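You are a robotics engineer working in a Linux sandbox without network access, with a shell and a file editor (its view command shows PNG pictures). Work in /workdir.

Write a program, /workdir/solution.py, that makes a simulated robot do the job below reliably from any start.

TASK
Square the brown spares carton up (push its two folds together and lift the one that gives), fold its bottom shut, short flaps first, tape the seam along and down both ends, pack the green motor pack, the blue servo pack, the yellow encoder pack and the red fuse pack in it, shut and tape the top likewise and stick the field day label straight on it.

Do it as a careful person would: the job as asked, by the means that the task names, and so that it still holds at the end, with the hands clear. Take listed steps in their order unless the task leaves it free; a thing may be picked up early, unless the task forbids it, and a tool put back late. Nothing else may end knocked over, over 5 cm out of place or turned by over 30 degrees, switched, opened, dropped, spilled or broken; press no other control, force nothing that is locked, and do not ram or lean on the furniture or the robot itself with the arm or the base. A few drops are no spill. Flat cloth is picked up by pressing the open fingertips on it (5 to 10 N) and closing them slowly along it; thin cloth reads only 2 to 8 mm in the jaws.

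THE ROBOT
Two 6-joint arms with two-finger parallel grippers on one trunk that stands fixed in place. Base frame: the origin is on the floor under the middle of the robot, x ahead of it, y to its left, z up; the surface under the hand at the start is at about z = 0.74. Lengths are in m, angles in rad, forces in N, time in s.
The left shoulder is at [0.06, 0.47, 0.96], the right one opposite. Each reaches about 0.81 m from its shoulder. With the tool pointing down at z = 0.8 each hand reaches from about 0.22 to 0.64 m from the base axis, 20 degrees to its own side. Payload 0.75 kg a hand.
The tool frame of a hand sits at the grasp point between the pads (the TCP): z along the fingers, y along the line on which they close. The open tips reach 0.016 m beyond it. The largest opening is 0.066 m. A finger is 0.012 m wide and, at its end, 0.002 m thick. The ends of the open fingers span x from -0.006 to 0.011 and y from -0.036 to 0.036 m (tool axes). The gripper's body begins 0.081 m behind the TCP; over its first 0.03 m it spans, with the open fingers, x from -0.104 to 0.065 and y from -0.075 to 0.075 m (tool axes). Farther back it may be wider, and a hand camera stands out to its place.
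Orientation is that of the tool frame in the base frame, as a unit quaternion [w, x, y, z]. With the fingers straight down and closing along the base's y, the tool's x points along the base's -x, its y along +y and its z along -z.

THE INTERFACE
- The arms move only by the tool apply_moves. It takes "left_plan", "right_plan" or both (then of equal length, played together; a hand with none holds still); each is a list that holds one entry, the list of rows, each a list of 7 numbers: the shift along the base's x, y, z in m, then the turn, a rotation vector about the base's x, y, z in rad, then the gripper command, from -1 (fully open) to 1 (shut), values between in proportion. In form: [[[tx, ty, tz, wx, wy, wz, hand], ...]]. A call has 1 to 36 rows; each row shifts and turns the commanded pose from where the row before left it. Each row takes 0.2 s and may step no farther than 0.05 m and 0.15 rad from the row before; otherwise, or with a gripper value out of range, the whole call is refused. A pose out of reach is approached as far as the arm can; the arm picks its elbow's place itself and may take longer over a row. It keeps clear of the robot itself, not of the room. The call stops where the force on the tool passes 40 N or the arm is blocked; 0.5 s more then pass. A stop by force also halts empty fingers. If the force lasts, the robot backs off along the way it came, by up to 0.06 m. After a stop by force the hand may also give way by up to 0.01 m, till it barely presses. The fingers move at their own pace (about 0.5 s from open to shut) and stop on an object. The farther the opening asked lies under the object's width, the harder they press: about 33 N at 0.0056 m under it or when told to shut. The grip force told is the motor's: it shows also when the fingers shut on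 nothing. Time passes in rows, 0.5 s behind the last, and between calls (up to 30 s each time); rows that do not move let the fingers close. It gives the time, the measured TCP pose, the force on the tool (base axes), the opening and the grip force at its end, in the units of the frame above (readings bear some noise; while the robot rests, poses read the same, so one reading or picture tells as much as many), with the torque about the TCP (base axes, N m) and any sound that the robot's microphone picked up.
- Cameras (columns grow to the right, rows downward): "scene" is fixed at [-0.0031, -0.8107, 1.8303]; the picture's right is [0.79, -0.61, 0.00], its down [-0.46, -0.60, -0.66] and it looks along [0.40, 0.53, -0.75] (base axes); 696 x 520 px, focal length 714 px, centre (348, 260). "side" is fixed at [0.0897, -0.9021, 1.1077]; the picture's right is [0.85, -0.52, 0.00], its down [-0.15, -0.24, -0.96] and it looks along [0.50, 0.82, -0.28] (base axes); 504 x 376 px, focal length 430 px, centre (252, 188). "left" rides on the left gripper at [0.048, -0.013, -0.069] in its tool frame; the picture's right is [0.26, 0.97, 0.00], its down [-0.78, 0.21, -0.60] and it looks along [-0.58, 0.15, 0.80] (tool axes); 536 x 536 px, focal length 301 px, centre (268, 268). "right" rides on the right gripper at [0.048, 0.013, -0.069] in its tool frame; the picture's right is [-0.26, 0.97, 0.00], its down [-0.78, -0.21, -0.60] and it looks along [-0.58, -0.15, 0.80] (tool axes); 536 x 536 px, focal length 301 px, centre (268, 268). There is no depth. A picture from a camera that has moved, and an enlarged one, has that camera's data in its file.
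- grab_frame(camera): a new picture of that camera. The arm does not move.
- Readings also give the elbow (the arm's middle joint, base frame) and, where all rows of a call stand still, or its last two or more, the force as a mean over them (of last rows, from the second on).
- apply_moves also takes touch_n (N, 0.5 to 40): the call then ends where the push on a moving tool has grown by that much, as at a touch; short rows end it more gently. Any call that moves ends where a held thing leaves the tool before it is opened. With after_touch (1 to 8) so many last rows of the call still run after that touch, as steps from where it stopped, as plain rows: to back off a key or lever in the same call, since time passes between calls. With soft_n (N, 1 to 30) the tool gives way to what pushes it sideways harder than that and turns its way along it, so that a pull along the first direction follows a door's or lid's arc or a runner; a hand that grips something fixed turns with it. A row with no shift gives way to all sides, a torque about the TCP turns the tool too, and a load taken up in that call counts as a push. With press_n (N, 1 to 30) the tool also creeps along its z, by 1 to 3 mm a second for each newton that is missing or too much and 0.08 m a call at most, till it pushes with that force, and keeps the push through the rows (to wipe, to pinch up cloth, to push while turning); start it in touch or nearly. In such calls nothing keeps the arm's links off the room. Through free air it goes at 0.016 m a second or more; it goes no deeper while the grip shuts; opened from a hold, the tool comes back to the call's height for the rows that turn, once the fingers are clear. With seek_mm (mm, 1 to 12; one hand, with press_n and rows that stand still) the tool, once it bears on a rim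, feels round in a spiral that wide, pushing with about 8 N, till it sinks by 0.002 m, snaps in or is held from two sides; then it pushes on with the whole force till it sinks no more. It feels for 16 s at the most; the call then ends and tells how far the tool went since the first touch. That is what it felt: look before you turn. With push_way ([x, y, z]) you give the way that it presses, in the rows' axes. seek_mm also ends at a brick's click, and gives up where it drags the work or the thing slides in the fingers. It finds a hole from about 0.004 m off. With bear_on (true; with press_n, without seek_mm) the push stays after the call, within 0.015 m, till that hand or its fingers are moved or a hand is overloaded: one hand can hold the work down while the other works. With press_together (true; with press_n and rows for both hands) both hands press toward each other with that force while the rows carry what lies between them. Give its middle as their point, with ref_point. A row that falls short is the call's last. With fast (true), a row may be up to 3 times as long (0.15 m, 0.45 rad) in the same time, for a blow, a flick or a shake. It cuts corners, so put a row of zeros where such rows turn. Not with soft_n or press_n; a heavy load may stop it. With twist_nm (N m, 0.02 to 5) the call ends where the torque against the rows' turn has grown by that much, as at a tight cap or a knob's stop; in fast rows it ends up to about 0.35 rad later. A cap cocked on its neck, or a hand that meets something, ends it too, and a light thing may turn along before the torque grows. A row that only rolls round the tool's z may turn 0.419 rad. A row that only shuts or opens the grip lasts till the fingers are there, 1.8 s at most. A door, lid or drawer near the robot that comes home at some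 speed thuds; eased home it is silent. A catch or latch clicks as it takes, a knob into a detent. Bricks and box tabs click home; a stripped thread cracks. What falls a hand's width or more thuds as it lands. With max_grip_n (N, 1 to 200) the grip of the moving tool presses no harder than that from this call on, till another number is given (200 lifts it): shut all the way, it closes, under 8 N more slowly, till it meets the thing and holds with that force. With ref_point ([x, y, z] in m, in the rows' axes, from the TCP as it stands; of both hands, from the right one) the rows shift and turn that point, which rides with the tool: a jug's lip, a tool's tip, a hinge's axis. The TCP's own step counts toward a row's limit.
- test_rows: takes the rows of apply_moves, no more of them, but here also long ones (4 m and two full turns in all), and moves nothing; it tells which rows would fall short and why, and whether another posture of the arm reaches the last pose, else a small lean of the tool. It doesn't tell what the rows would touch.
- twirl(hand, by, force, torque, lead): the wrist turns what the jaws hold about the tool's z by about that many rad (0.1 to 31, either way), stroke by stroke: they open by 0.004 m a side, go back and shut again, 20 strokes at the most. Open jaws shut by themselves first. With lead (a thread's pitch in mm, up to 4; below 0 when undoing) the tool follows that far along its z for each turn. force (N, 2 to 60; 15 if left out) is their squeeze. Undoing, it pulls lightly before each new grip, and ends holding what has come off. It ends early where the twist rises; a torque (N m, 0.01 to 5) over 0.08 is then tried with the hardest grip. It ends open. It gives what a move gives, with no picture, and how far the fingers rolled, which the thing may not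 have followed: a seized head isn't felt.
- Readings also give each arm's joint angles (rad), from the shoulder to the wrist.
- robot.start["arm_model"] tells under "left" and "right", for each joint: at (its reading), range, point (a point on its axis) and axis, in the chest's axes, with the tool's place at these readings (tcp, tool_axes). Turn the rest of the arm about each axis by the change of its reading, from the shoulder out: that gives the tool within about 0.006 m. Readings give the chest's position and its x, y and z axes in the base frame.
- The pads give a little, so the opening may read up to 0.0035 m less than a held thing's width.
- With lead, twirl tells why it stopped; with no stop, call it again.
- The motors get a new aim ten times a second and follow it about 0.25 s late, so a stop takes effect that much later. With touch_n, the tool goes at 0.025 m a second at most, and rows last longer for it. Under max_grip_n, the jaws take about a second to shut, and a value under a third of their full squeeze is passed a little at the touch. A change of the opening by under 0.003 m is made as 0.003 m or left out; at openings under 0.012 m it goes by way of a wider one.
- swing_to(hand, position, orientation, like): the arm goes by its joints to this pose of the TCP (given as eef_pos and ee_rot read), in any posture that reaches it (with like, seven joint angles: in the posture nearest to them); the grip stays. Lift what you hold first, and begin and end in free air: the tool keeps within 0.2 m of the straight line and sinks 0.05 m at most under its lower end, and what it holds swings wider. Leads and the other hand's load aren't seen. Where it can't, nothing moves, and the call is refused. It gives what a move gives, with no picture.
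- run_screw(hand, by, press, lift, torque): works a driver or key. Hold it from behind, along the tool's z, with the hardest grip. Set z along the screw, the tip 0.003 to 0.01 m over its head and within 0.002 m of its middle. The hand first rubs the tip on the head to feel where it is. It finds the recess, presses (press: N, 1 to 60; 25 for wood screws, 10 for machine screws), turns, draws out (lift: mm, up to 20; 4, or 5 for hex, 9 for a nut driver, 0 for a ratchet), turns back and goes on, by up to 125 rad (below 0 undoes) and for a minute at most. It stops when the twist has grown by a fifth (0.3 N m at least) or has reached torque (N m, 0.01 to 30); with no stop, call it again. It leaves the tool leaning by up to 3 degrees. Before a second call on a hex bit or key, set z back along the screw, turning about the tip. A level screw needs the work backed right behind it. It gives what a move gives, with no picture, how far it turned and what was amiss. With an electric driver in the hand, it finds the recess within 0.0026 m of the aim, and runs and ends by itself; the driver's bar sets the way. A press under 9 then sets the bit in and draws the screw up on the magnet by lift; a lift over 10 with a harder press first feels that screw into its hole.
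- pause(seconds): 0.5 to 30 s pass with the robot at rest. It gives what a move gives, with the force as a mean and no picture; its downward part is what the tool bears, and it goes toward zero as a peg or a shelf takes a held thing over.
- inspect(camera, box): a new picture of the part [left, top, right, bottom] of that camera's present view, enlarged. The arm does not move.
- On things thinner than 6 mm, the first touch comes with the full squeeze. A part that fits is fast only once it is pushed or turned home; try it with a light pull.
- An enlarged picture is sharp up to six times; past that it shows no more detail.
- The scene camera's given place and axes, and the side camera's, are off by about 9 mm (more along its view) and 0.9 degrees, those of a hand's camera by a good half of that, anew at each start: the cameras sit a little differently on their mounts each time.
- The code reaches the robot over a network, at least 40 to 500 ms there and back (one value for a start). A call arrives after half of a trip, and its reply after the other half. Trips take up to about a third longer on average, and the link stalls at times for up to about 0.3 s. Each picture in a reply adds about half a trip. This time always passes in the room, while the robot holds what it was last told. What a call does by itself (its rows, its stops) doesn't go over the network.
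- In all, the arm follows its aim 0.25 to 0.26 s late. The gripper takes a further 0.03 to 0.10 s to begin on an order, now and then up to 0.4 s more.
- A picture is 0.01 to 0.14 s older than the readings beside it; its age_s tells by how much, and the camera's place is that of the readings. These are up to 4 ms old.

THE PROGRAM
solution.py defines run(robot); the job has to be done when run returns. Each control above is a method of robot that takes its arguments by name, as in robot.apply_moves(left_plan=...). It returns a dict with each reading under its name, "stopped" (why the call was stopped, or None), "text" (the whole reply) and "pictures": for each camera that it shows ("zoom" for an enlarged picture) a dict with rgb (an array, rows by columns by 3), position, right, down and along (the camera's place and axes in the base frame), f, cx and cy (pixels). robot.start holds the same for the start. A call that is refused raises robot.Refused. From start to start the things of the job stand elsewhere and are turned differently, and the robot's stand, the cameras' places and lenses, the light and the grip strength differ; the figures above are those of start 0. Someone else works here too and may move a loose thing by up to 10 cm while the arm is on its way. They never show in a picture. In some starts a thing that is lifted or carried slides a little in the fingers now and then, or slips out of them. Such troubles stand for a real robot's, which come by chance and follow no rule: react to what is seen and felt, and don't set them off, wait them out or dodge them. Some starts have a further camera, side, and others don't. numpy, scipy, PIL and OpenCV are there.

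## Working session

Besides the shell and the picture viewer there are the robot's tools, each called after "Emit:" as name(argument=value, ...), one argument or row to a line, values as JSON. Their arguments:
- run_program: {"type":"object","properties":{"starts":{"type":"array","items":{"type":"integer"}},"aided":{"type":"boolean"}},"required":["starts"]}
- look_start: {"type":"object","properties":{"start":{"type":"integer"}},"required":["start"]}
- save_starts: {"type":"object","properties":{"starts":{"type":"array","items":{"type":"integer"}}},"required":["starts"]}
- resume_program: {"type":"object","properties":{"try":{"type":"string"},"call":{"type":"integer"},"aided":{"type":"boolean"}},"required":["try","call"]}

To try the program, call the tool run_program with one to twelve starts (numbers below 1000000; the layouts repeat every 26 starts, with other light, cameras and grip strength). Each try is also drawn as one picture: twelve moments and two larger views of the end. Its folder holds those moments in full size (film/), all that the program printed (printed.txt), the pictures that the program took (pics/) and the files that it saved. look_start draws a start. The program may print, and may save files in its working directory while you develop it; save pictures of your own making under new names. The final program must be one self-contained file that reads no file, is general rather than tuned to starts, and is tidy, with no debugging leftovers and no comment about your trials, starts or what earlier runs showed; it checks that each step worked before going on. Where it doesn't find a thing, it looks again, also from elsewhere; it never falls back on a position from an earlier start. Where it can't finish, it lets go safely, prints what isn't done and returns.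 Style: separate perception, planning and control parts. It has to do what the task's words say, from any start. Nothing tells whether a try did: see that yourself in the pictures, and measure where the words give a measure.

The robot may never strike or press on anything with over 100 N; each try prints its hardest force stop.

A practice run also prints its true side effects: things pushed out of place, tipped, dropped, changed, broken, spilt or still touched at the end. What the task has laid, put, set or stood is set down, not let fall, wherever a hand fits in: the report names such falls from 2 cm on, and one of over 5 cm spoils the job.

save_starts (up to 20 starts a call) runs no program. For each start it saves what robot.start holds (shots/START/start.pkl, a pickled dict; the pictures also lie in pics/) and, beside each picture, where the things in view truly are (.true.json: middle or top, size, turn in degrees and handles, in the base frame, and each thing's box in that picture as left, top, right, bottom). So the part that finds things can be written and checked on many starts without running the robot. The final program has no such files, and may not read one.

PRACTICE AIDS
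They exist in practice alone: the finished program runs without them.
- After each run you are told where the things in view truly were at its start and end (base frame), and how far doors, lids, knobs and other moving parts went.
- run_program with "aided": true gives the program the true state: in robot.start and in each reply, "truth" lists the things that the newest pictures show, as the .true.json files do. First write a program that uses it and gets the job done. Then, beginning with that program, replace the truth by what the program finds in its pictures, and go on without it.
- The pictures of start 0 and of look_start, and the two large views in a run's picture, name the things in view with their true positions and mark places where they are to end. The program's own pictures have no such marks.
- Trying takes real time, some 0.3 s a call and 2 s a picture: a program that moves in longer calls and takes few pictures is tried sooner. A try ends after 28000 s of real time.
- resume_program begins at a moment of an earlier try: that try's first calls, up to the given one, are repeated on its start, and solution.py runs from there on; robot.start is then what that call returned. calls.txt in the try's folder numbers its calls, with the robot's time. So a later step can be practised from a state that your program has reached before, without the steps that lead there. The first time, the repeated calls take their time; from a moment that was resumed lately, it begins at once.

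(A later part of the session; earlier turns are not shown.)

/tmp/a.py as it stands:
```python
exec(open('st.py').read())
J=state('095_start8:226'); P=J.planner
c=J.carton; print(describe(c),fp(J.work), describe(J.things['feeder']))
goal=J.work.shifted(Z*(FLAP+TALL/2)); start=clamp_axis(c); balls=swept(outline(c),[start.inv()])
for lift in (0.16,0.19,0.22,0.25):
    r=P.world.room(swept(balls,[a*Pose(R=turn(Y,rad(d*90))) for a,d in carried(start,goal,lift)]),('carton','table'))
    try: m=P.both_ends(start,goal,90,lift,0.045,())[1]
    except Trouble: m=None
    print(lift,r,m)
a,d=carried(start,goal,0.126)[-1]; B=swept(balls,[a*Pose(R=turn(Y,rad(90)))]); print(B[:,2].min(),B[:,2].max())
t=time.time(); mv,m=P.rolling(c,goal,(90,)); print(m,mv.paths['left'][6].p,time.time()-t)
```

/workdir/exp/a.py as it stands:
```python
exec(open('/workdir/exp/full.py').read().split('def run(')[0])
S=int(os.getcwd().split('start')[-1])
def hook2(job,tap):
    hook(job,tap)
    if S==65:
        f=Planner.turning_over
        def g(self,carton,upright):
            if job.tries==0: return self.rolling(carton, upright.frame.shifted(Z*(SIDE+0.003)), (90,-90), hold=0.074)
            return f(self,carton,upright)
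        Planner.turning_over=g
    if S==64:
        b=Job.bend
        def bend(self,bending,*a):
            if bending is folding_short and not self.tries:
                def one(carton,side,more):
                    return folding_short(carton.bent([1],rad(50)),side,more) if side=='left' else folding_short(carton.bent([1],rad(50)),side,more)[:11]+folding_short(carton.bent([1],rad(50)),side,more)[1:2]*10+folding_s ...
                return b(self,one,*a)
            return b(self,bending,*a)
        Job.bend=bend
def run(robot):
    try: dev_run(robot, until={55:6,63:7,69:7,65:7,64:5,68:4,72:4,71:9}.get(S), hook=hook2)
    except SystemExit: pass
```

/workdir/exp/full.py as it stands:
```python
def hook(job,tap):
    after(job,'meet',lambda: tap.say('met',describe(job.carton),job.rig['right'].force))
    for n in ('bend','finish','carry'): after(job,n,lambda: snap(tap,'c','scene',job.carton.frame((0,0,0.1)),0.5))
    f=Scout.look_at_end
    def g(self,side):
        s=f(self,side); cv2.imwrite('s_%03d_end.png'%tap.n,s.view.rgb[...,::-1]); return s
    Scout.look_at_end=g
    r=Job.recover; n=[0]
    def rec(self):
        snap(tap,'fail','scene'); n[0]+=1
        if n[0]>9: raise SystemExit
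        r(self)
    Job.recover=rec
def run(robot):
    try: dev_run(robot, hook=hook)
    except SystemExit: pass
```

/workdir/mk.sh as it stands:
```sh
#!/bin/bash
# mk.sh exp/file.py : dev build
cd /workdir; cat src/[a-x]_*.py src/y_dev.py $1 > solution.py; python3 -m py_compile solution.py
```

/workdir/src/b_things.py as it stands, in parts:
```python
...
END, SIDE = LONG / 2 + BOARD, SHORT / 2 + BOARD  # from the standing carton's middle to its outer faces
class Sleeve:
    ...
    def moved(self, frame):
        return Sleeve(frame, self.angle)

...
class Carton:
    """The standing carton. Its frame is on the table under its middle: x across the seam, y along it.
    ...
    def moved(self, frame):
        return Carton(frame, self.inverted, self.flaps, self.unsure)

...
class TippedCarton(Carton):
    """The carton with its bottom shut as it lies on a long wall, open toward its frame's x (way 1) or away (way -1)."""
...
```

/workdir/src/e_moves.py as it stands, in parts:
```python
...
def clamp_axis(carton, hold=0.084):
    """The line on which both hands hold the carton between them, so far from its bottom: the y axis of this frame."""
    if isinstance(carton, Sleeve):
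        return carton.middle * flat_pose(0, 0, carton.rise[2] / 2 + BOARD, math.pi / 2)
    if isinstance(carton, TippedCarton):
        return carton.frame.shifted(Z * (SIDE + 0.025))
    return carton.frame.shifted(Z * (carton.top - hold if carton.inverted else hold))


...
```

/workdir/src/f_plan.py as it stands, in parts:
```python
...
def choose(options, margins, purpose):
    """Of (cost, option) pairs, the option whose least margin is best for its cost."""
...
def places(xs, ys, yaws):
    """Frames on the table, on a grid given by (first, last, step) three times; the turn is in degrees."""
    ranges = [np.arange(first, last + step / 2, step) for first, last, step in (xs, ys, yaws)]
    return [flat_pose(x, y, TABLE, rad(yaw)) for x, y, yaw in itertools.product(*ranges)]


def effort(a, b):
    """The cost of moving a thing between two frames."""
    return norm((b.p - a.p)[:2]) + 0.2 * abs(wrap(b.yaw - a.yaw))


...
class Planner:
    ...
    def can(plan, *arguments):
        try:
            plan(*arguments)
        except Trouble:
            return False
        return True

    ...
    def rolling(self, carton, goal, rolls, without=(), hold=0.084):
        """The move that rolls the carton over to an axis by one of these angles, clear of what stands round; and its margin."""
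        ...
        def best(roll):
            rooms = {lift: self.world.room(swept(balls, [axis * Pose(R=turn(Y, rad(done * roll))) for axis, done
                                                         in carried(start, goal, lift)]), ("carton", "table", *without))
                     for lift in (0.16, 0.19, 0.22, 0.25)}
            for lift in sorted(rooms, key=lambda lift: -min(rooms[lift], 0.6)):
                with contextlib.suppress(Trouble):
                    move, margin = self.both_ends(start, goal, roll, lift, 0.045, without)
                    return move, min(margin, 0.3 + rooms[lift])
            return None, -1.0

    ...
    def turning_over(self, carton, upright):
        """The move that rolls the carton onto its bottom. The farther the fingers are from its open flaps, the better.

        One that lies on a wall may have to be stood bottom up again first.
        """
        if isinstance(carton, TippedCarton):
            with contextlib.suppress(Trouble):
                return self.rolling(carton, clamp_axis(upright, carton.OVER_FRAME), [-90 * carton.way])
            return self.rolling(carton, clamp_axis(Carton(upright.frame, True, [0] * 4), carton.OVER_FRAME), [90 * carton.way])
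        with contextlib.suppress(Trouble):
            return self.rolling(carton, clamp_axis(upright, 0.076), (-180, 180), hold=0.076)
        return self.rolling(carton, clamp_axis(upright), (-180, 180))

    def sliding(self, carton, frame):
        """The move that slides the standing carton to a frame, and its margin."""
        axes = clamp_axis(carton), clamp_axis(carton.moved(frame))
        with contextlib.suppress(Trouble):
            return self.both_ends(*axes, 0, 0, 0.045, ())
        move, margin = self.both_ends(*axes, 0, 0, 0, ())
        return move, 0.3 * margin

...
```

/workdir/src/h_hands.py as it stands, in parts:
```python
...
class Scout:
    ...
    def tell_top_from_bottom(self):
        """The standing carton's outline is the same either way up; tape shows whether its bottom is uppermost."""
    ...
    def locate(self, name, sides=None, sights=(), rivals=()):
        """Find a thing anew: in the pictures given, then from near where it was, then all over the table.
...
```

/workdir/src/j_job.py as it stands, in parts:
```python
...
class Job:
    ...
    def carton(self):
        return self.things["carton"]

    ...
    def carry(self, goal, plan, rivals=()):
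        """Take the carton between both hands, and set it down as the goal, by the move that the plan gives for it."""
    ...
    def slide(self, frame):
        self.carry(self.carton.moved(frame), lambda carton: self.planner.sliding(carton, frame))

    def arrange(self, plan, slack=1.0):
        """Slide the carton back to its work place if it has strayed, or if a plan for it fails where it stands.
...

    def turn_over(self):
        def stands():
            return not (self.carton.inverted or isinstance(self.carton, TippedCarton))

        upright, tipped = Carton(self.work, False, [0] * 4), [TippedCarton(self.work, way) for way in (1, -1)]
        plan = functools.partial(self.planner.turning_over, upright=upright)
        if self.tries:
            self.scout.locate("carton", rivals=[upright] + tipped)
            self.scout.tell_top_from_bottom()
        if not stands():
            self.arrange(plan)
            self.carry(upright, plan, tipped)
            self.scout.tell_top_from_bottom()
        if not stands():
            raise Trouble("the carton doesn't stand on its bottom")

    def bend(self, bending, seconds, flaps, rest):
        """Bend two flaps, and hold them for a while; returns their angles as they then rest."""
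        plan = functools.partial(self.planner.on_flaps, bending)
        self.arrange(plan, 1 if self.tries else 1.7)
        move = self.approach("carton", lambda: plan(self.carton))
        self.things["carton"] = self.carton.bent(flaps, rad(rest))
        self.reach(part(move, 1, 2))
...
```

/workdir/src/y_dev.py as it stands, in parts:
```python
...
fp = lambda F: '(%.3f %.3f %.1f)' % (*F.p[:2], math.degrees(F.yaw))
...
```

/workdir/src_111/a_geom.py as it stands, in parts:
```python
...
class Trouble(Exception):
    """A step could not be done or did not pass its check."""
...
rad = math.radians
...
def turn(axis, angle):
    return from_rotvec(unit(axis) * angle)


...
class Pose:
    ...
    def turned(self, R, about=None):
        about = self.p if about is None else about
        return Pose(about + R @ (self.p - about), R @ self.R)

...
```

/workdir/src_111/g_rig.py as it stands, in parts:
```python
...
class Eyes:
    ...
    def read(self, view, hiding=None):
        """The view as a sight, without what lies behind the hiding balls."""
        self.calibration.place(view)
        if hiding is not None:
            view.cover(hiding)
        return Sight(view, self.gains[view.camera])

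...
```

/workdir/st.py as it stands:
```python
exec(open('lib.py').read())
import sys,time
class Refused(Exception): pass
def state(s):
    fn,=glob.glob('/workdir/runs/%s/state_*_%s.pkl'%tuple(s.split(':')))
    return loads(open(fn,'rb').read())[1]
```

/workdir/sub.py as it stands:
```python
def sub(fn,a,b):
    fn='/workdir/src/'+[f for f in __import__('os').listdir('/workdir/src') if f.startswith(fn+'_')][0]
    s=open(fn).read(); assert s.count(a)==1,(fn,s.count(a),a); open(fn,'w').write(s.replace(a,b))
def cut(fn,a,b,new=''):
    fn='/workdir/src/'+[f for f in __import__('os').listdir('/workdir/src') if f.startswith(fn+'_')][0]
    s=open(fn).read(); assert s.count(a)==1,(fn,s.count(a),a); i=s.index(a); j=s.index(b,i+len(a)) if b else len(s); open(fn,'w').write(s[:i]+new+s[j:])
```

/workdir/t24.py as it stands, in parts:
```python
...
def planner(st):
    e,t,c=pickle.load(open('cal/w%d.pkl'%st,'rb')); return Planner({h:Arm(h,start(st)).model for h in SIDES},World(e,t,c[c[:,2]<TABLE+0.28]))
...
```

```bash
cd /workdir; cat > /tmp/ed.py <<'E'
from sub import *
cut('f','''        """The move that rolls the carton onto its bottom.''','''        with contextlib.suppress(Trouble):
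            return self.rolling(carton, clamp_axis(upright, 0.076)''','''        """The move that rolls the carton onto its bottom. The farther the fingers are from its open flaps, the better."""
        if isinstance(carton, TippedCarton):
            return self.rolling(carton, clamp_axis(upright, carton.OVER_FRAME), [-90 * carton.way])
''')
sub('e','(SIDE + 0.025)','(SIDE + 0.01)')
cut('j','''    def turn_over(self):''','''    def bend(''','''    def turn_over(self):
        def roll_to(frame):
            upright = Carton(frame, False, [0] * 4)
            plan = functools.partial(self.planner.turning_over, upright=upright)
            if self.carton.inverted:
                self.arrange(plan)
            self.carry(upright, plan, [TippedCarton(frame, way) for way in (1, -1)])
            self.scout.tell_top_from_bottom()

        if self.tries:
            frame = self.carton.frame
            self.scout.locate("carton", rivals=[Carton(frame, False, [0] * 4), TippedCarton(frame, 1), TippedCarton(frame, -1)])
            self.scout.tell_top_from_bottom()
        if isinstance(self.carton, TippedCarton):
            self.slide(self.work.turned(turn(Z, rad(-22))))
            roll_to(self.carton.frame)
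        elif self.carton.inverted:
            roll_to(self.work)
        if self.carton.inverted or isinstance(self.carton, TippedCarton):
            raise Trouble("the carton doesn't stand on its bottom")

''')
E
PYTHONPATH=. python3 /tmp/ed.py; cat > t77.py <<'E'
exec(open('st.py').read())
def last(d,k): return d+':'+sorted(glob.glob('runs/'+d+'/state_%02d_*.pkl'%k),key=lambda f:int(f.split('_')[-1][:-4]))[-1].split('_')[-1][:-4]
for s in (63,65,69,70,71):
    J=state(last('111_start%d'%s,6)); P=J.planner; F=J.work.turned(turn(Z,rad(-22))); up=Carton(F,False,[0]*4)
    print(s,[(P.can(P.sliding,TippedCarton(J.work,w),F),'%.2f'%P.turning_over(TippedCarton(F,w),up)[1] if P.can(P.turning_over,TippedCarton(F,w),up) else '-') for w in (1,-1)],P.can(P.sliding,up,J.work))
E
python3 t77.py; ./mk.sh exp/a.py; cp -r src src_112
```

```text
63 [(True, '-'), (True, '-')] True
65 [(True, '1.01'), (True, '1.02')] True
69 [(True, '1.30'), (True, '1.02')] True
70 [(True, '-'), (True, '-')] True
71 [(True, '0.20'), (True, '-')] True
```

```bash
cd /workdir; cat > /tmp/ed.py <<'E'
from sub import *
sub('f','''    def sliding(self, carton, frame):''','''    def righting_place(self, tipped):
        """Where a carton that lies on a wall has to be slid to for both hands to roll it upright."""
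        def margins(frame):
            for plan, *arguments in ((self.turning_over, tipped.moved(frame), Carton(frame, False, [0] * 4)),
                                     (self.sliding, tipped, frame)):
                yield 5 * plan(*arguments)[1] if self.can(plan, *arguments) else -1.0

        frames = places((0.38, 0.44, 0.03), (-0.2, -0.08, 0.04), (0, 20, 10))
        return choose([(effort(tipped.frame, frame), frame) for frame in frames], margins, "roll the carton upright")

    def sliding(self, carton, frame):''')
sub('j','self.slide(self.work.turned(turn(Z, rad(-22))))','self.slide(self.planner.righting_place(self.carton))')
E
PYTHONPATH=. python3 /tmp/ed.py; cat > t77.py <<'E'
exec(open('st.py').read())
def last(d,k): return d+':'+sorted(glob.glob('runs/'+d+'/state_%02d_*.pkl'%k),key=lambda f:int(f.split('_')[-1][:-4]))[-1].split('_')[-1][:-4]
for s in (63,70):
    J=state(last('111_start%d'%s,6)); P=J.planner; t=time.time(); F=P.righting_place(TippedCarton(J.work,1)); print(s,fp(F),time.time()-t)
E
python3 t77.py; ./mk.sh exp/a.py; rm -rf src_112; cp -r src src_112
```

```text
63 (0.410 -0.120 20.0) 3.864423990249634
70 (0.380 -0.120 10.0) 39.38979744911194
```

Emit:
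run_program(
  starts=[55,71,65,63,69,64,68,72],
  aided=true,
)

```text
start 55: the program ran to its end; ended at 1058 s after 630 calls; force stops 0; side effects: none; picture: runs/112_start55/film.png
truly, at the start (base frame, m): green motor pack middle [0.454, -0.068, 0.76], turned 173.0 degrees; brown spares carton inside top [0.472, -0.227, 0.818], turned -111.0 degrees; blue servo pack middle [0.48, 0.024, 0.757], turned -17.0 degrees; yellow encoder pack middle [0.357, 0.157, 0.759], turned 136.0 degrees; red fuse pack middle [0.363, 0.006, 0.752], turned -160.0 degrees; field day label middle [0.576, 0.003, 0.815], turned -75.0 degrees; brown spares carton back wall middle [0.46, -0.383, 0.751], turned to 178.0 degrees (shut 90.0, open 0.0); brown spares carton right wall middle [0.447, -0.416, 0.744], turned to 2.0 degrees (shut 90.0, open 0.0); brown spares carton back bottom flap middle [0.377, -0.351, 0.751], turned to 0.0 degrees (shut 90.0, open 0.0); brown spares carton back top flap middle [0.543, -0.415, 0.751], turned to 0.0 degrees (shut 90.0, open 0.0); brown spares carton right bottom flap middle [0.368, -0.385, 0.744], turned to -0.0 degrees (shut 90.0, open 0.0); brown spares carton right top flap middle [0.527, -0.446, 0.744], turned to -0.0 degrees (shut 90.0, open 0.0); brown spares carton front bottom flap middle [0.431, -0.211, 0.742], turned to 0.0 degrees (shut 90.0, open 0.0); brown spares carton left wall middle [0.526, -0.21, 0.748], turned to 2.0 degrees (shut 90.0, open 0.0); brown spares carton front top flap middle [0.597, -0.275, 0.742], turned to 0.0 degrees (shut 90.0, open 0.0); brown spares carton left bottom flap middle [0.447, -0.18, 0.748], turned to 0.0 degrees (shut 90.0, open 0.0)
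truly, at the end (base frame, m): brown spares carton middle [0.33, -0.194, 0.866], turned -60.0 degrees; green motor pack middle [0.364, 0.341, 0.76], turned -22.0 degrees; brown spares carton inside top [0.396, -0.156, 0.911], turned -60.0 degrees; blue servo pack middle [0.466, 0.103, 0.757], turned -177.0 degrees; yellow encoder pack middle [0.405, 0.201, 0.759], turned 142.0 degrees; red fuse pack middle [0.484, 0.283, 0.752], turned 111.0 degrees; field day label middle [0.576, 0.003, 0.815], turned -75.0 degrees; brown spares carton left bottom flap middle [0.36, -0.095, 0.911], turned to 93.7 degrees (shut 90.0, open 0.0); brown spares carton right bottom flap middle [0.436, -0.222, 0.911], turned to 93.8 degrees (shut 90.0, open 0.0); brown spares carton left wall middle [0.342, -0.062, 0.866], turned to 87.4 degrees (shut 90.0, open 0.0); brown spares carton right wall middle [0.454, -0.255, 0.866], turned to 87.4 degrees (shut 90.0, open 0.0); brown spares carton front bottom flap middle [0.363, -0.175, 0.917], turned to 90.3 degrees (shut 90.0, open 0.0); brown spares carton back bottom flap middle [0.433, -0.142, 0.917], turned to 90.4 degrees (shut 90.0, open 0.0); brown spares carton left top flap middle [0.342, -0.062, 0.782], turned to 0.0 degrees (shut 90.0, open 0.0); brown spares carton right top flap middle [0.454, -0.255, 0.782], turned to -0.0 degrees (shut 90.0, open 0.0); brown spares carton back wall middle [0.466, -0.123, 0.866], turned to 92.6 degrees (shut 90.0, open 0.0)
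truly, parts that move: brown spares carton back wall turns from 90 (shut) to 0 (open) degrees: 178 at the start, 45 to 178 on the way, 92.6 at the end; brown spares carton right wall turns from 90 (shut) to 0 (open) degrees: 2 at the start, 2 to 135 on the way, 87.4 at the end; brown spares carton back bottom flap turns from 90 (shut) to 0 (open) degrees: 0 at the start, -32.8 to 90.4 on the way, 90.4 at the end; brown spares carton back top flap turns from 90 (shut) to 0 (open) degrees: 0 at the start, -0.6 to 2.6 on the way, -0 at the end; brown spares carton right bottom flap turns from 90 (shut) to 0 (open) degrees: -0 at the start, -0 to 155.1 on the way, 93.8 at the end; brown spares carton right top flap turns from 90 (shut) to 0 (open) degrees: -0 at the start, -0.1 to -0 on the way, -0 at the end; brown spares carton front bottom flap turns from 90 (shut) to 0 (open) degrees: 0 at the start, -25.2 to 90.4 on the way, 90.3 at the end; brown spares carton left wall turns from 90 (shut) to 0 (open) degrees: 2 at the start, 2 to 135 on the way, 87.4 at the end
Trouble in making room: the jaws missed the red pack.
Trouble in making room: stopped in row 5 (left hand): the held thing left the tool; the commanded pose is now the measured one.
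Trouble in taping its bottom: a move of the right arm is out of reach.
Trouble in taping its bottom: stopped in row 6 (right hand): the held thing left the tool; the commanded pose is now the measured one.
Trouble in taping its bottom: the tape doesn't run all along the seam and down both ends.
until 630 1057.4

start 71: the program ran to its end; ended at 1008 s after 563 calls; force stops 0; side effects: none; picture: runs/112_start71/film.png
truly, at the start (base frame, m): brown spares carton middle [0.462, -0.107, 0.742], turned -84.0 degrees; green motor pack middle [0.49, 0.08, 0.76], turned 39.0 degrees; brown spares carton inside top [0.418, -0.111, 0.818], turned -84.0 degrees; blue servo pack middle [0.506, 0.203, 0.757], turned -9.0 degrees; yellow encoder pack middle [0.443, 0.309, 0.759], turned -80.0 degrees; red fuse pack middle [0.397, 0.191, 0.752], turned -80.0 degrees; field day label middle [0.619, 0.088, 0.815], turned -93.0 degrees; brown spares carton left bottom flap middle [0.374, -0.08, 0.748], turned to 0.0 degrees (shut 90.0, open 0.0); brown spares carton front bottom flap middle [0.373, -0.115, 0.742], turned to 0.0 degrees (shut 90.0, open 0.0); brown spares carton left wall middle [0.458, -0.072, 0.748], turned to 2.0 degrees (shut 90.0, open 0.0); label feeder middle [0.655, 0.086, 0.777], turned -93.0 degrees; brown spares carton back bottom flap middle [0.388, -0.265, 0.751], turned to 0.0 degrees (shut 90.0, open 0.0); brown spares carton left top flap middle [0.543, -0.064, 0.748], turned to 0.0 degrees (shut 90.0, open 0.0); parcel tape roll middle [0.63, 0.33, 0.764], turned 90.0 degrees; brown spares carton right bottom flap middle [0.395, -0.299, 0.744], turned to -0.0 degrees (shut 90.0, open 0.0); brown spares carton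 front top flap middle [0.55, -0.098, 0.742], turned to 0.0 degrees (shut 90.0, open 0.0)
truly, at the end (base frame, m): brown spares carton middle [0.485, -0.103, 0.792], turned -54.0 degrees; green motor pack middle [0.448, -0.129, 0.767], turned 126.0 degrees; brown spares carton inside top [0.422, -0.148, 0.748], turned -54.0 degrees; blue servo pack middle [0.562, 0.194, 0.757], turned -73.0 degrees; yellow encoder pack middle [0.443, 0.309, 0.759], turned -80.0 degrees; red fuse pack middle [0.404, 0.417, 0.752], turned 172.0 degrees; field day label middle [0.619, 0.088, 0.815], turned -93.0 degrees; brown spares carton back top flap middle [0.341, -0.214, 0.869], turned to -47.7 degrees (shut 90.0, open 0.0); brown spares carton left top flap middle [0.36, -0.061, 0.877], turned to 1.5 degrees (shut 90.0, open 0.0); brown spares carton right top flap middle [0.489, -0.242, 0.877], turned to -0.0 degrees (shut 90.0, open 0.0); brown spares carton front top flap middle [0.509, -0.086, 0.867], turned to -52.0 degrees (shut 90.0, open 0.0); brown spares carton back wall middle [0.364, -0.198, 0.792], turned to 92.5 degrees (shut 90.0, open 0.0); brown spares carton left wall middle [0.359, -0.06, 0.792], turned to 87.5 degrees (shut 90.0, open 0.0); brown spares carton right wall middle [0.489, -0.242, 0.792], turned to 87.5 degrees (shut 90.0, open 0.0); brown spares carton back bottom flap middle [0.395, -0.176, 0.742], turned to 90.0 degrees (shut 90.0, open 0.0); brown spares carton left bottom flap middle [0.383, -0.09, 0.746], turned to 89.9 degrees (shut 90.0, open 0.0)
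truly, parts that move: brown spares carton left bottom flap turns from 90 (shut) to 0 (open) degrees: 0 at the start, 0 to 155.1 on the way, 89.9 at the end; brown spares carton front bottom flap turns from 90 (shut) to 0 (open) degrees: 0 at the start, -24.9 to 90.4 on the way, 90.2 at the end; brown spares carton left wall turns from 90 (shut) to 0 (open) degrees: 2 at the start, 2 to 135 on the way, 87.5 at the end; brown spares carton back bottom flap turns from 90 (shut) to 0 (open) degrees: 0 at the start, -32.4 to 90.4 on the way, 90 at the end; brown spares carton left top flap turns from 90 (shut) to 0 (open) degrees: 0 at the start, 0 to 1.9 on the way, 1.5 at the end; brown spares carton right bottom flap turns from 90 (shut) to 0 (open) degrees: -0 at the start, -0 to 154.8 on the way, 89.9 at the end; brown spares carton front top flap turns from 90 (shut) to 0 (open) degrees: 0 at the start, -92.8 to 1.5 on the way, -52 at the end; brown spares carton right wall turns from 90 (shut) to 0 (open) degrees: 2 at the start, 2 to 135 on the way, 87.5 at the end
Trouble in making room: the jaws missed the green pack.
Trouble in packing the green pack: there is no room or no reach to take the green pack.
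Trouble in packing the green pack: there is no room or no reach to take the green pack.
until 563 1007.7

start 65: the program ran to its end; ended at 1153 s after 626 calls; force stops 0; side effects: none; picture: runs/112_start65/film.png
truly, at the start (base frame, m): green motor pack middle [0.353, 0.005, 0.76], turned -99.0 degrees; brown spares carton inside top [0.489, -0.206, 0.818], turned -145.0 degrees; blue servo pack middle [0.343, -0.109, 0.757], turned -13.0 degrees; yellow encoder pack middle [0.369, 0.156, 0.759], turned -156.0 degrees; red fuse pack middle [0.465, 0.024, 0.752], turned 93.0 degrees; field day label middle [0.59, -0.005, 0.815], turned -73.0 degrees; brown spares carton back bottom flap middle [0.34, -0.254, 0.751], turned to 0.0 degrees (shut 90.0, open 0.0); brown spares carton right bottom flap middle [0.313, -0.277, 0.744], turned to -0.0 degrees (shut 90.0, open 0.0); brown spares carton back wall middle [0.39, -0.327, 0.751], turned to 178.0 degrees (shut 90.0, open 0.0); brown spares carton right wall middle [0.361, -0.347, 0.744], turned to 2.0 degrees (shut 90.0, open 0.0); brown spares carton front bottom flap middle [0.463, -0.169, 0.742], turned to 0.0 degrees (shut 90.0, open 0.0); brown spares carton back top flap middle [0.441, -0.401, 0.751], turned to 0.0 degrees (shut 90.0, open 0.0); brown spares carton left bottom flap middle [0.495, -0.152, 0.748], turned to 0.0 degrees (shut 90.0, open 0.0); brown spares carton right top flap middle [0.41, -0.417, 0.744], turned to -0.0 degrees (shut 90.0, open 0.0); brown spares carton left wall middle [0.543, -0.222, 0.748], turned to 2.0 degrees (shut 90.0, open 0.0); label feeder middle [0.625, 0.006, 0.777], turned -73.0 degrees
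truly, at the end (base frame, m): brown spares carton middle [0.469, -0.088, 0.792], turned -56.0 degrees; green motor pack middle [0.357, 0.301, 0.76], turned -30.0 degrees; brown spares carton inside top [0.405, -0.13, 0.748], turned -56.0 degrees; blue servo pack middle [0.418, 0.381, 0.757], turned -14.0 degrees; yellow encoder pack middle [0.474, 0.22, 0.759], turned -31.0 degrees; red fuse pack middle [0.535, 0.302, 0.752], turned 161.0 degrees; field day label middle [0.59, -0.005, 0.815], turned -73.0 degrees; brown spares carton left top flap middle [0.344, -0.04, 0.877], turned to 0.0 degrees (shut 90.0, open 0.0); brown spares carton left wall middle [0.344, -0.04, 0.792], turned to 87.5 degrees (shut 90.0, open 0.0); brown spares carton back top flap middle [0.344, -0.178, 0.881], turned to 0.1 degrees (shut 90.0, open 0.0); brown spares carton front top flap middle [0.468, -0.088, 0.881], turned to 1.0 degrees (shut 90.0, open 0.0); brown spares carton left bottom flap middle [0.367, -0.071, 0.746], turned to 90.9 degrees (shut 90.0, open 0.0); brown spares carton right top flap middle [0.469, -0.226, 0.877], turned to -0.1 degrees (shut 90.0, open 0.0); brown spares carton back wall middle [0.344, -0.178, 0.792], turned to 92.5 degrees (shut 90.0, open 0.0); brown spares carton front bottom flap middle [0.437, -0.109, 0.742], turned to 90.2 degrees (shut 90.0, open 0.0); brown spares carton back bottom flap middle [0.376, -0.157, 0.742], turned to 90.1 degrees (shut 90.0, open 0.0)
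truly, parts that move: brown spares carton back bottom flap turns from 90 (shut) to 0 (open) degrees: 0 at the start, -33.1 to 90.5 on the way, 90.1 at the end; brown spares carton right bottom flap turns from 90 (shut) to 0 (open) degrees: -0 at the start, -0 to 155.3 on the way, 91.2 at the end; brown spares carton back wall turns from 90 (shut) to 0 (open) degrees: 178 at the start, 45 to 178 on the way, 92.5 at the end; brown spares carton right wall turns from 90 (shut) to 0 (open) degrees: 2 at the start, 2 to 135 on the way, 87.5 at the end; brown spares carton front bottom flap turns from 90 (shut) to 0 (open) degrees: 0 at the start, -25.6 to 90.5 on the way, 90.2 at the end; brown spares carton back top flap turns from 90 (shut) to 0 (open) degrees: 0 at the start, -0.3 to 6 on the way, 0.1 at the end; brown spares carton left bottom flap turns from 90 (shut) to 0 (open) degrees: 0 at the start, 0 to 154.9 on the way, 90.9 at the end; brown spares carton right top flap turns from 90 (shut) to 0 (open) degrees: -0 at the start, -0.1 to -0 on the way, -0.1 at the end
Trouble in finding the things: not to be seen: label.
Trouble in turning it over: there is no room or no reach to roll the carton over.
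until 626 1152.4

start 63: the program ran to its end; ended at 696 s after 383 calls; force stops 0; side effects: none; picture: runs/112_start63/film.png
truly, at the start (base frame, m): brown spares carton middle [0.374, -0.147, 0.742], turned -86.0 degrees; green motor pack middle [0.437, 0.055, 0.76], turned -91.0 degrees; brown spares carton inside top [0.33, -0.15, 0.818], turned -86.0 degrees; blue servo pack middle [0.375, 0.182, 0.757], turned -74.0 degrees; yellow encoder pack middle [0.445, 0.279, 0.759], turned -98.0 degrees; red fuse pack middle [0.508, 0.139, 0.752], turned -73.0 degrees; field day label middle [0.579, 0.079, 0.815], turned -87.0 degrees; brown spares carton back wall middle [0.384, -0.297, 0.751], turned to 178.0 degrees (shut 90.0, open 0.0); brown spares carton left wall middle [0.372, -0.112, 0.748], turned to 2.0 degrees (shut 90.0, open 0.0); brown spares carton front bottom flap middle [0.285, -0.153, 0.742], turned to 0.0 degrees (shut 90.0, open 0.0); brown spares carton back bottom flap middle [0.295, -0.303, 0.751], turned to 0.0 degrees (shut 90.0, open 0.0); brown spares carton left bottom flap middle [0.287, -0.118, 0.748], turned to 0.0 degrees (shut 90.0, open 0.0); brown spares carton front top flap middle [0.463, -0.142, 0.742], turned to 0.0 degrees (shut 90.0, open 0.0); brown spares carton left top flap middle [0.457, -0.107, 0.748], turned to 0.0 degrees (shut 90.0, open 0.0); brown spares carton back top flap middle [0.473, -0.291, 0.751], turned to 0.0 degrees (shut 90.0, open 0.0); brown spares carton right wall middle [0.386, -0.332, 0.744], turned to 2.0 degrees (shut 90.0, open 0.0)
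truly, at the end (base frame, m): brown spares carton middle [0.471, -0.093, 0.792], turned -55.0 degrees; green motor pack middle [0.483, 0.458, 0.76], turned 0.0 degrees; brown spares carton inside top [0.408, -0.137, 0.748], turned -55.0 degrees; blue servo pack middle [0.378, 0.38, 0.757], turned -15.0 degrees; yellow encoder pack middle [0.445, 0.279, 0.759], turned -98.0 degrees; red fuse pack middle [0.54, 0.195, 0.752], turned -29.0 degrees; field day label middle [0.579, 0.079, 0.815], turned -87.0 degrees; brown spares carton left top flap middle [0.343, -0.045, 0.877], turned to -0.0 degrees (shut 90.0, open 0.0); brown spares carton left wall middle [0.343, -0.045, 0.792], turned to 90.4 degrees (shut 90.0, open 0.0); brown spares carton back top flap middle [0.345, -0.18, 0.881], turned to 0.8 degrees (shut 90.0, open 0.0); brown spares carton front top flap middle [0.47, -0.093, 0.881], turned to 1.1 degrees (shut 90.0, open 0.0); brown spares carton left bottom flap middle [0.365, -0.076, 0.747], turned to 91.9 degrees (shut 90.0, open 0.0); brown spares carton right top flap middle [0.472, -0.228, 0.877], turned to -0.0 degrees (shut 90.0, open 0.0); brown spares carton back wall middle [0.344, -0.18, 0.792], turned to 89.6 degrees (shut 90.0, open 0.0); brown spares carton back bottom flap middle [0.376, -0.158, 0.742], turned to 90.4 degrees (shut 90.0, open 0.0); brown spares carton front bottom flap middle [0.44, -0.115, 0.742], turned to 90.4 degrees (shut 90.0, open 0.0)
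truly, parts that move: brown spares carton back wall turns from 90 (shut) to 0 (open) degrees: 178 at the start, 45 to 178 on the way, 89.6 at the end; brown spares carton left wall turns from 90 (shut) to 0 (open) degrees: 2 at the start, 2 to 135 on the way, 90.4 at the end; brown spares carton front bottom flap turns from 90 (shut) to 0 (open) degrees: 0 at the start, -25.1 to 90.5 on the way, 90.4 at the end; brown spares carton back bottom flap turns from 90 (shut) to 0 (open) degrees: 0 at the start, -34.5 to 90.6 on the way, 90.4 at the end; brown spares carton left bottom flap turns from 90 (shut) to 0 (open) degrees: 0 at the start, 0 to 155.1 on the way, 91.9 at the end; brown spares carton front top flap turns from 90 (shut) to 0 (open) degrees: 0 at the start, -0.1 to 1.2 on the way, 1.1 at the end; brown spares carton left top flap turns from 90 (shut) to 0 (open) degrees: 0 at the start, 0 to 0 on the way, -0 at the end; brown spares carton back top flap turns from 90 (shut) to 0 (open) degrees: 0 at the start, 0 to 5.4 on the way, 0.8 at the end
until 383 695.9

start 69: the program ran to its end; ended at 782 s after 496 calls; force stops 0; side effects: none; picture: runs/112_start69/film.png
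truly, at the start (base frame, m): brown spares carton middle [0.453, -0.259, 0.742], turned -30.0 degrees; green motor pack middle [0.363, 0.013, 0.76], turned 78.0 degrees; brown spares carton inside top [0.431, -0.298, 0.818], turned -30.0 degrees; blue servo pack middle [0.486, -0.05, 0.757], turned -49.0 degrees; yellow encoder pack middle [0.322, 0.112, 0.759], turned 163.0 degrees; red fuse pack middle [0.483, 0.171, 0.752], turned 84.0 degrees; field day label middle [0.614, -0.103, 0.815], turned -92.0 degrees; brown spares carton left bottom flap middle [0.38, -0.315, 0.748], turned to 0.0 degrees (shut 90.0, open 0.0); brown spares carton front bottom flap middle [0.408, -0.336, 0.742], turned to 0.0 degrees (shut 90.0, open 0.0); brown spares carton left wall middle [0.423, -0.241, 0.748], turned to 2.0 degrees (shut 90.0, open 0.0); brown spares carton left top flap middle [0.465, -0.168, 0.748], turned to 0.0 degrees (shut 90.0, open 0.0); parcel tape roll middle [0.58, 0.18, 0.764], turned 90.0 degrees; brown spares carton back bottom flap middle [0.538, -0.411, 0.751], turned to 0.0 degrees (shut 90.0, open 0.0); brown spares carton front top flap middle [0.498, -0.182, 0.742], turned to 0.0 degrees (shut 90.0, open 0.0); brown spares carton back wall middle [0.583, -0.335, 0.751], turned to 178.0 degrees (shut 90.0, open 0.0); brown spares carton right bottom flap middle [0.57, -0.426, 0.744], turned to -0.0 degrees (shut 90.0, open 0.0)
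truly, at the end (base frame, m): brown spares carton middle [0.473, -0.091, 0.792], turned -56.0 degrees; green motor pack middle [0.486, 0.34, 0.76], turned 163.0 degrees; brown spares carton inside top [0.41, -0.134, 0.748], turned -56.0 degrees; blue servo pack middle [0.582, 0.017, 0.757], turned -41.0 degrees; yellow encoder pack middle [0.385, 0.277, 0.759], turned 150.0 degrees; red fuse pack middle [0.483, 0.171, 0.752], turned 84.0 degrees; field day label middle [0.614, -0.103, 0.815], turned -92.0 degrees; brown spares carton left top flap middle [0.348, -0.045, 0.877], turned to 0.2 degrees (shut 90.0, open 0.0); brown spares carton left wall middle [0.348, -0.045, 0.792], turned to 87.5 degrees (shut 90.0, open 0.0); brown spares carton back top flap middle [0.351, -0.183, 0.881], turned to 0.6 degrees (shut 90.0, open 0.0); brown spares carton front top flap middle [0.473, -0.091, 0.881], turned to 1.2 degrees (shut 90.0, open 0.0); brown spares carton left bottom flap middle [0.371, -0.075, 0.746], turned to 90.9 degrees (shut 90.0, open 0.0); brown spares carton right top flap middle [0.475, -0.229, 0.877], turned to 0.0 degrees (shut 90.0, open 0.0); brown spares carton back wall middle [0.35, -0.183, 0.792], turned to 92.5 degrees (shut 90.0, open 0.0); brown spares carton front bottom flap middle [0.442, -0.112, 0.742], turned to 90.3 degrees (shut 90.0, open 0.0); brown spares carton back bottom flap middle [0.382, -0.161, 0.742], turned to 90.3 degrees (shut 90.0, open 0.0)
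truly, parts that move: brown spares carton left bottom flap turns from 90 (shut) to 0 (open) degrees: 0 at the start, 0 to 155.1 on the way, 90.9 at the end; brown spares carton front bottom flap turns from 90 (shut) to 0 (open) degrees: 0 at the start, -24.5 to 90.5 on the way, 90.3 at the end; brown spares carton left wall turns from 90 (shut) to 0 (open) degrees: 2 at the start, 2 to 135 on the way, 87.5 at the end; brown spares carton left top flap turns from 90 (shut) to 0 (open) degrees: 0 at the start, 0 to 0.4 on the way, 0.2 at the end; brown spares carton back bottom flap turns from 90 (shut) to 0 (open) degrees: 0 at the start, -29.9 to 90.4 on the way, 90.3 at the end; brown spares carton front top flap turns from 90 (shut) to 0 (open) degrees: 0 at the start, -0.4 to 1.2 on the way, 1.2 at the end; brown spares carton back wall turns from 90 (shut) to 0 (open) degrees: 178 at the start, 45 to 178 on the way, 92.5 at the end; brown spares carton right bottom flap turns from 90 (shut) to 0 (open) degrees: -0 at the start, -0.2 to 155.3 on the way, 91.2 at the end
Trouble in taping its bottom: stopped in row 5 (right hand): the held thing left the tool; the commanded pose is now the measured one.
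Trouble in taping its bottom: stopped in row 5 (right hand): the held thing left the tool; the commanded pose is now the measured one.
until 496 781.6

start 64: the program ran to its end; ended at 831 s after 465 calls; force stops 0; side effects: none; picture: runs/112_start64/film.png
truly, at the start (base frame, m): brown spares carton middle [0.406, -0.107, 0.742], turned -96.0 degrees; green motor pack middle [0.362, 0.069, 0.76], turned -13.0 degrees; brown spares carton inside top [0.361, -0.102, 0.818], turned -96.0 degrees; blue servo pack middle [0.494, 0.073, 0.757], turned 157.0 degrees; yellow encoder pack middle [0.361, 0.151, 0.759], turned -4.0 degrees; red fuse pack middle [0.616, -0.061, 0.752], turned 177.0 degrees; field day label middle [0.583, 0.187, 0.815], turned -77.0 degrees; brown spares carton left bottom flap middle [0.325, -0.062, 0.748], turned to 0.0 degrees (shut 90.0, open 0.0); brown spares carton front bottom flap middle [0.317, -0.097, 0.742], turned to 0.0 degrees (shut 90.0, open 0.0); brown spares carton left wall middle [0.41, -0.072, 0.748], turned to 2.0 degrees (shut 90.0, open 0.0); brown spares carton back bottom flap middle [0.301, -0.246, 0.751], turned to 0.0 degrees (shut 90.0, open 0.0); brown spares carton back wall middle [0.389, -0.256, 0.751], turned to 178.0 degrees (shut 90.0, open 0.0); brown spares carton left top flap middle [0.494, -0.081, 0.748], turned to 0.0 degrees (shut 90.0, open 0.0); brown spares carton front top flap middle [0.494, -0.117, 0.742], turned to 0.0 degrees (shut 90.0, open 0.0); brown spares carton back top flap middle [0.477, -0.266, 0.751], turned to 0.0 degrees (shut 90.0, open 0.0); label feeder middle [0.619, 0.195, 0.777], turned -77.0 degrees
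truly, at the end (base frame, m): brown spares carton middle [0.288, -0.172, 0.866], turned 3.0 degrees; green motor pack middle [0.357, 0.441, 0.76], turned 175.0 degrees; brown spares carton inside top [0.283, -0.096, 0.911], turned 3.0 degrees; blue servo pack middle [0.44, 0.339, 0.757], turned 161.0 degrees; yellow encoder pack middle [0.341, 0.259, 0.759], turned -82.0 degrees; red fuse pack middle [0.355, 0.145, 0.752], turned -116.0 degrees; field day label middle [0.583, 0.187, 0.815], turned -77.0 degrees; brown spares carton back bottom flap middle [0.289, -0.007, 0.953], turned to -18.5 degrees (shut 90.0, open 0.0); brown spares carton front bottom flap middle [0.288, -0.18, 0.955], turned to -11.7 degrees (shut 90.0, open 0.0); brown spares carton left bottom flap middle [0.199, -0.102, 0.944], turned to 35.2 degrees (shut 90.0, open 0.0); brown spares carton back wall middle [0.289, -0.019, 0.866], turned to 94.0 degrees (shut 90.0, open 0.0); brown spares carton right bottom flap middle [0.399, -0.09, 0.951], turned to 1.3 degrees (shut 90.0, open 0.0); brown spares carton left wall middle [0.177, -0.102, 0.866], turned to 86.0 degrees (shut 90.0, open 0.0); brown spares carton right wall middle [0.4, -0.089, 0.866], turned to 86.0 degrees (shut 90.0, open 0.0); brown spares carton back top flap middle [0.289, -0.019, 0.778], turned to 0.5 degrees (shut 90.0, open 0.0); brown spares carton front top flap middle [0.288, -0.172, 0.778], turned to 0.4 degrees (shut 90.0, open 0.0)
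truly, parts that move: brown spares carton left bottom flap turns from 90 (shut) to 0 (open) degrees: 0 at the start, 0 to 63 on the way, 35.2 at the end; brown spares carton front bottom flap turns from 90 (shut) to 0 (open) degrees: 0 at the start, -25.6 to 0.1 on the way, -11.7 at the end; brown spares carton left wall turns from 90 (shut) to 0 (open) degrees: 2 at the start, 2 to 135 on the way, 86 at the end; brown spares carton back bottom flap turns from 90 (shut) to 0 (open) degrees: 0 at the start, -37.1 to 0 on the way, -18.5 at the end; brown spares carton back wall turns from 90 (shut) to 0 (open) degrees: 178 at the start, 45 to 178 on the way, 94 at the end; brown spares carton left top flap turns from 90 (shut) to 0 (open) degrees: 0 at the start, 0 to 1.4 on the way, 1.2 at the end; brown spares carton front top flap turns from 90 (shut) to 0 (open) degrees: 0 at the start, 0 to 0.4 on the way, 0.4 at the end; brown spares carton back top flap turns from 90 (shut) to 0 (open) degrees: 0 at the start, -0.9 to 11.7 on the way, 0.5 at the end
Trouble in making room: the jaws missed the yellow pack.
Trouble in folding its bottom shut: a short flap doesn't stay down.
Trouble in folding its bottom shut: the hands haven't got the carton between them.
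Trouble in folding its bottom shut: the hands haven't got the carton between them.
Trouble in folding its bottom shut: there is no room or no reach to fold a flap.
Trouble in folding its bottom shut: there is no room or no reach to fold a flap.
Trouble in folding its bottom shut: there is no room or no reach to fold a flap.
Trouble in folding its bottom shut: there is no room or no reach to fold a flap.
FAILED at 4 465

start 68: the program ran to its end; ended at 435 s after 267 calls; force stops 0; side effects: none; picture: runs/112_start68/film.png
truly, at the start (base frame, m): brown spares carton middle [0.532, -0.172, 0.742], turned -94.0 degrees; green motor pack middle [0.437, 0.044, 0.76], turned -178.0 degrees; brown spares carton inside top [0.488, -0.169, 0.818], turned -94.0 degrees; blue servo pack middle [0.433, 0.135, 0.757], turned -76.0 degrees; yellow encoder pack middle [0.513, 0.156, 0.759], turned -107.0 degrees; red fuse pack middle [0.508, 0.248, 0.752], turned -109.0 degrees; field day label middle [0.602, 0.094, 0.815], turned -94.0 degrees; brown spares carton back bottom flap middle [0.434, -0.316, 0.751], turned to 0.0 degrees (shut 90.0, open 0.0); brown spares carton front bottom flap middle [0.443, -0.166, 0.742], turned to 0.0 degrees (shut 90.0, open 0.0); brown spares carton left bottom flap middle [0.449, -0.131, 0.748], turned to 0.0 degrees (shut 90.0, open 0.0); brown spares carton right bottom flap middle [0.436, -0.351, 0.744], turned to -0.0 degrees (shut 90.0, open 0.0); brown spares carton back wall middle [0.523, -0.321, 0.751], turned to 178.0 degrees (shut 90.0, open 0.0); brown spares carton left wall middle [0.534, -0.137, 0.748], turned to 2.0 degrees (shut 90.0, open 0.0); brown spares carton right wall middle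 [0.52, -0.357, 0.744], turned to 2.0 degrees (shut 90.0, open 0.0); label feeder middle [0.638, 0.092, 0.777], turned -94.0 degrees; brown spares carton back top flap middle [0.611, -0.327, 0.751], turned to 0.0 degrees (shut 90.0, open 0.0)
truly, at the end (base frame, m): brown spares carton middle [0.36, -0.191, 0.866], turned -56.0 degrees; green motor pack middle [0.402, 0.298, 0.76], turned 108.0 degrees; brown spares carton inside top [0.424, -0.148, 0.911], turned -56.0 degrees; blue servo pack middle [0.503, 0.36, 0.757], turned -14.0 degrees; yellow encoder pack middle [0.404, 0.437, 0.759], turned -96.0 degrees; red fuse pack middle [0.508, 0.248, 0.752], turned -109.0 degrees; field day label middle [0.602, 0.094, 0.815], turned -94.0 degrees; brown spares carton left bottom flap middle [0.363, -0.058, 0.951], turned to 0.1 degrees (shut 90.0, open 0.0); brown spares carton front bottom flap middle [0.36, -0.191, 0.955], turned to 0.1 degrees (shut 90.0, open 0.0); brown spares carton left wall middle [0.363, -0.058, 0.866], turned to 87.8 degrees (shut 90.0, open 0.0); brown spares carton right bottom flap middle [0.488, -0.244, 0.951], turned to -0.0 degrees (shut 90.0, open 0.0); brown spares carton back bottom flap middle [0.49, -0.11, 0.955], turned to 0.4 degrees (shut 90.0, open 0.0); brown spares carton back wall middle [0.491, -0.11, 0.866], turned to 92.2 degrees (shut 90.0, open 0.0); brown spares carton left top flap middle [0.363, -0.058, 0.782], turned to 0.1 degrees (shut 90.0, open 0.0); brown spares carton right wall middle [0.488, -0.243, 0.866], turned to 87.8 degrees (shut 90.0, open 0.0); brown spares carton front top flap middle [0.36, -0.191, 0.778], turned to 0.3 degrees (shut 90.0, open 0.0)
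truly, parts that move: brown spares carton back bottom flap turns from 90 (shut) to 0 (open) degrees: 0 at the start, 0 to 0.7 on the way, 0.4 at the end; brown spares carton front bottom flap turns from 90 (shut) to 0 (open) degrees: 0 at the start, 0 to 0.1 on the way, 0.1 at the end; brown spares carton left bottom flap turns from 90 (shut) to 0 (open) degrees: 0 at the start, 0 to 0.1 on the way, 0.1 at the end; brown spares carton right bottom flap turns from 90 (shut) to 0 (open) degrees: -0 at the start, -0.2 to -0 on the way, -0 at the end; brown spares carton back wall turns from 90 (shut) to 0 (open) degrees: 178 at the start, 45 to 178 on the way, 92.2 at the end; brown spares carton left wall turns from 90 (shut) to 0 (open) degrees: 2 at the start, 2 to 135 on the way, 87.8 at the end; brown spares carton right wall turns from 90 (shut) to 0 (open) degrees: 2 at the start, 2 to 135 on the way, 87.8 at the end; brown spares carton back top flap turns from 90 (shut) to 0 (open) degrees: 0 at the start, 0 to 0.7 on the way, 0.7 at the end
Trouble in making room: stopped in row 5 (left hand): the held thing left the tool; the commanded pose is now the measured one.
Trouble in squaring the carton up: stopped in row 9 (right hand): the arm was blocked; the commanded pose is now the measured one.
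Trouble in squaring the carton up: stopped in row 9 (right hand): the arm was blocked; the commanded pose is now the measured one.
until 267 433.9

start 72: the program ran to its end; ended at 275 s after 175 calls; force stops 0; side effects: none; picture: runs/112_start72/film.png
truly, at the start (base frame, m): brown spares carton middle [0.383, -0.21, 0.742], turned -86.0 degrees; green motor pack middle [0.455, 0.154, 0.76], turned -75.0 degrees; brown spares carton inside top [0.338, -0.213, 0.818], turned -86.0 degrees; blue servo pack middle [0.452, 0.02, 0.757], turned -148.0 degrees; yellow encoder pack middle [0.355, 0.003, 0.759], turned 168.0 degrees; red fuse pack middle [0.34, 0.212, 0.752], turned -112.0 degrees; field day label middle [0.551, 0.03, 0.815], turned -87.0 degrees; brown spares carton left wall middle [0.38, -0.175, 0.748], turned to 2.0 degrees (shut 90.0, open 0.0); brown spares carton back wall middle [0.393, -0.36, 0.751], turned to 178.0 degrees (shut 90.0, open 0.0); brown spares carton left bottom flap middle [0.296, -0.181, 0.748], turned to 0.0 degrees (shut 90.0, open 0.0); brown spares carton front bottom flap middle [0.294, -0.216, 0.742], turned to 0.0 degrees (shut 90.0, open 0.0); brown spares carton back bottom flap middle [0.304, -0.366, 0.751], turned to 0.0 degrees (shut 90.0, open 0.0); brown spares carton left top flap middle [0.465, -0.17, 0.748], turned to 0.0 degrees (shut 90.0, open 0.0); brown spares carton front top flap middle [0.471, -0.205, 0.742], turned to 0.0 degrees (shut 90.0, open 0.0); brown spares carton back top flap middle [0.481, -0.354, 0.751], turned to 0.0 degrees (shut 90.0, open 0.0); brown spares carton right wall middle [0.395, -0.395, 0.744], turned to 2.0 degrees (shut 90.0, open 0.0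)
truly, at the end (base frame, m): brown spares carton middle [0.342, -0.182, 0.866], turned -54.0 degrees; green motor pack middle [0.455, 0.154, 0.76], turned -75.0 degrees; brown spares carton inside top [0.405, -0.137, 0.911], turned -54.0 degrees; blue servo pack middle [0.343, 0.4, 0.757], turned 166.0 degrees; yellow encoder pack middle [0.44, 0.357, 0.759], turned 163.0 degrees; red fuse pack middle [0.386, 0.276, 0.752], turned -30.0 degrees; field day label middle [0.551, 0.03, 0.815], turned -87.0 degrees; brown spares carton left bottom flap middle [0.341, -0.048, 0.951], turned to 0.0 degrees (shut 90.0, open 0.0); brown spares carton front bottom flap middle [0.343, -0.182, 0.955], turned to 0.2 degrees (shut 90.0, open 0.0); brown spares carton left wall middle [0.341, -0.048, 0.866], turned to 88.2 degrees (shut 90.0, open 0.0); brown spares carton back bottom flap middle [0.47, -0.096, 0.955], turned to 0.0 degrees (shut 90.0, open 0.0); brown spares carton right bottom flap middle [0.471, -0.23, 0.951], turned to 0.0 degrees (shut 90.0, open 0.0); brown spares carton back wall middle [0.47, -0.096, 0.866], turned to 91.8 degrees (shut 90.0, open 0.0); brown spares carton left top flap middle [0.341, -0.048, 0.782], turned to 0.0 degrees (shut 90.0, open 0.0); brown spares carton right wall middle [0.472, -0.23, 0.866], turned to 88.2 degrees (shut 90.0, open 0.0); brown spares carton front top flap middle [0.343, -0.182, 0.778], turned to 0.1 degrees (shut 90.0, open 0.0)
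truly, parts that move: brown spares carton left wall turns from 90 (shut) to 0 (open) degrees: 2 at the start, 2 to 135 on the way, 88.2 at the end; brown spares carton back wall turns from 90 (shut) to 0 (open) degrees: 178 at the start, 45 to 178 on the way, 91.8 at the end; brown spares carton left bottom flap turns from 90 (shut) to 0 (open) degrees: 0 at the start, 0 to 0 on the way, 0 at the end; brown spares carton front bottom flap turns from 90 (shut) to 0 (open) degrees: 0 at the start, 0 to 0.2 on the way, 0.2 at the end; brown spares carton back bottom flap turns from 90 (shut) to 0 (open) degrees: 0 at the start, 0 to 0 on the way, 0 at the end; brown spares carton left top flap turns from 90 (shut) to 0 (open) degrees: 0 at the start, 0 to 0 on the way, 0 at the end; brown spares carton front top flap turns from 90 (shut) to 0 (open) degrees: 0 at the start, 0 to 0.2 on the way, 0.1 at the end; brown spares carton back top flap turns from 90 (shut) to 0 (open) degrees: 0 at the start, 0 to 1.4 on the way, 1.4 at the end
until 175 275.0
```

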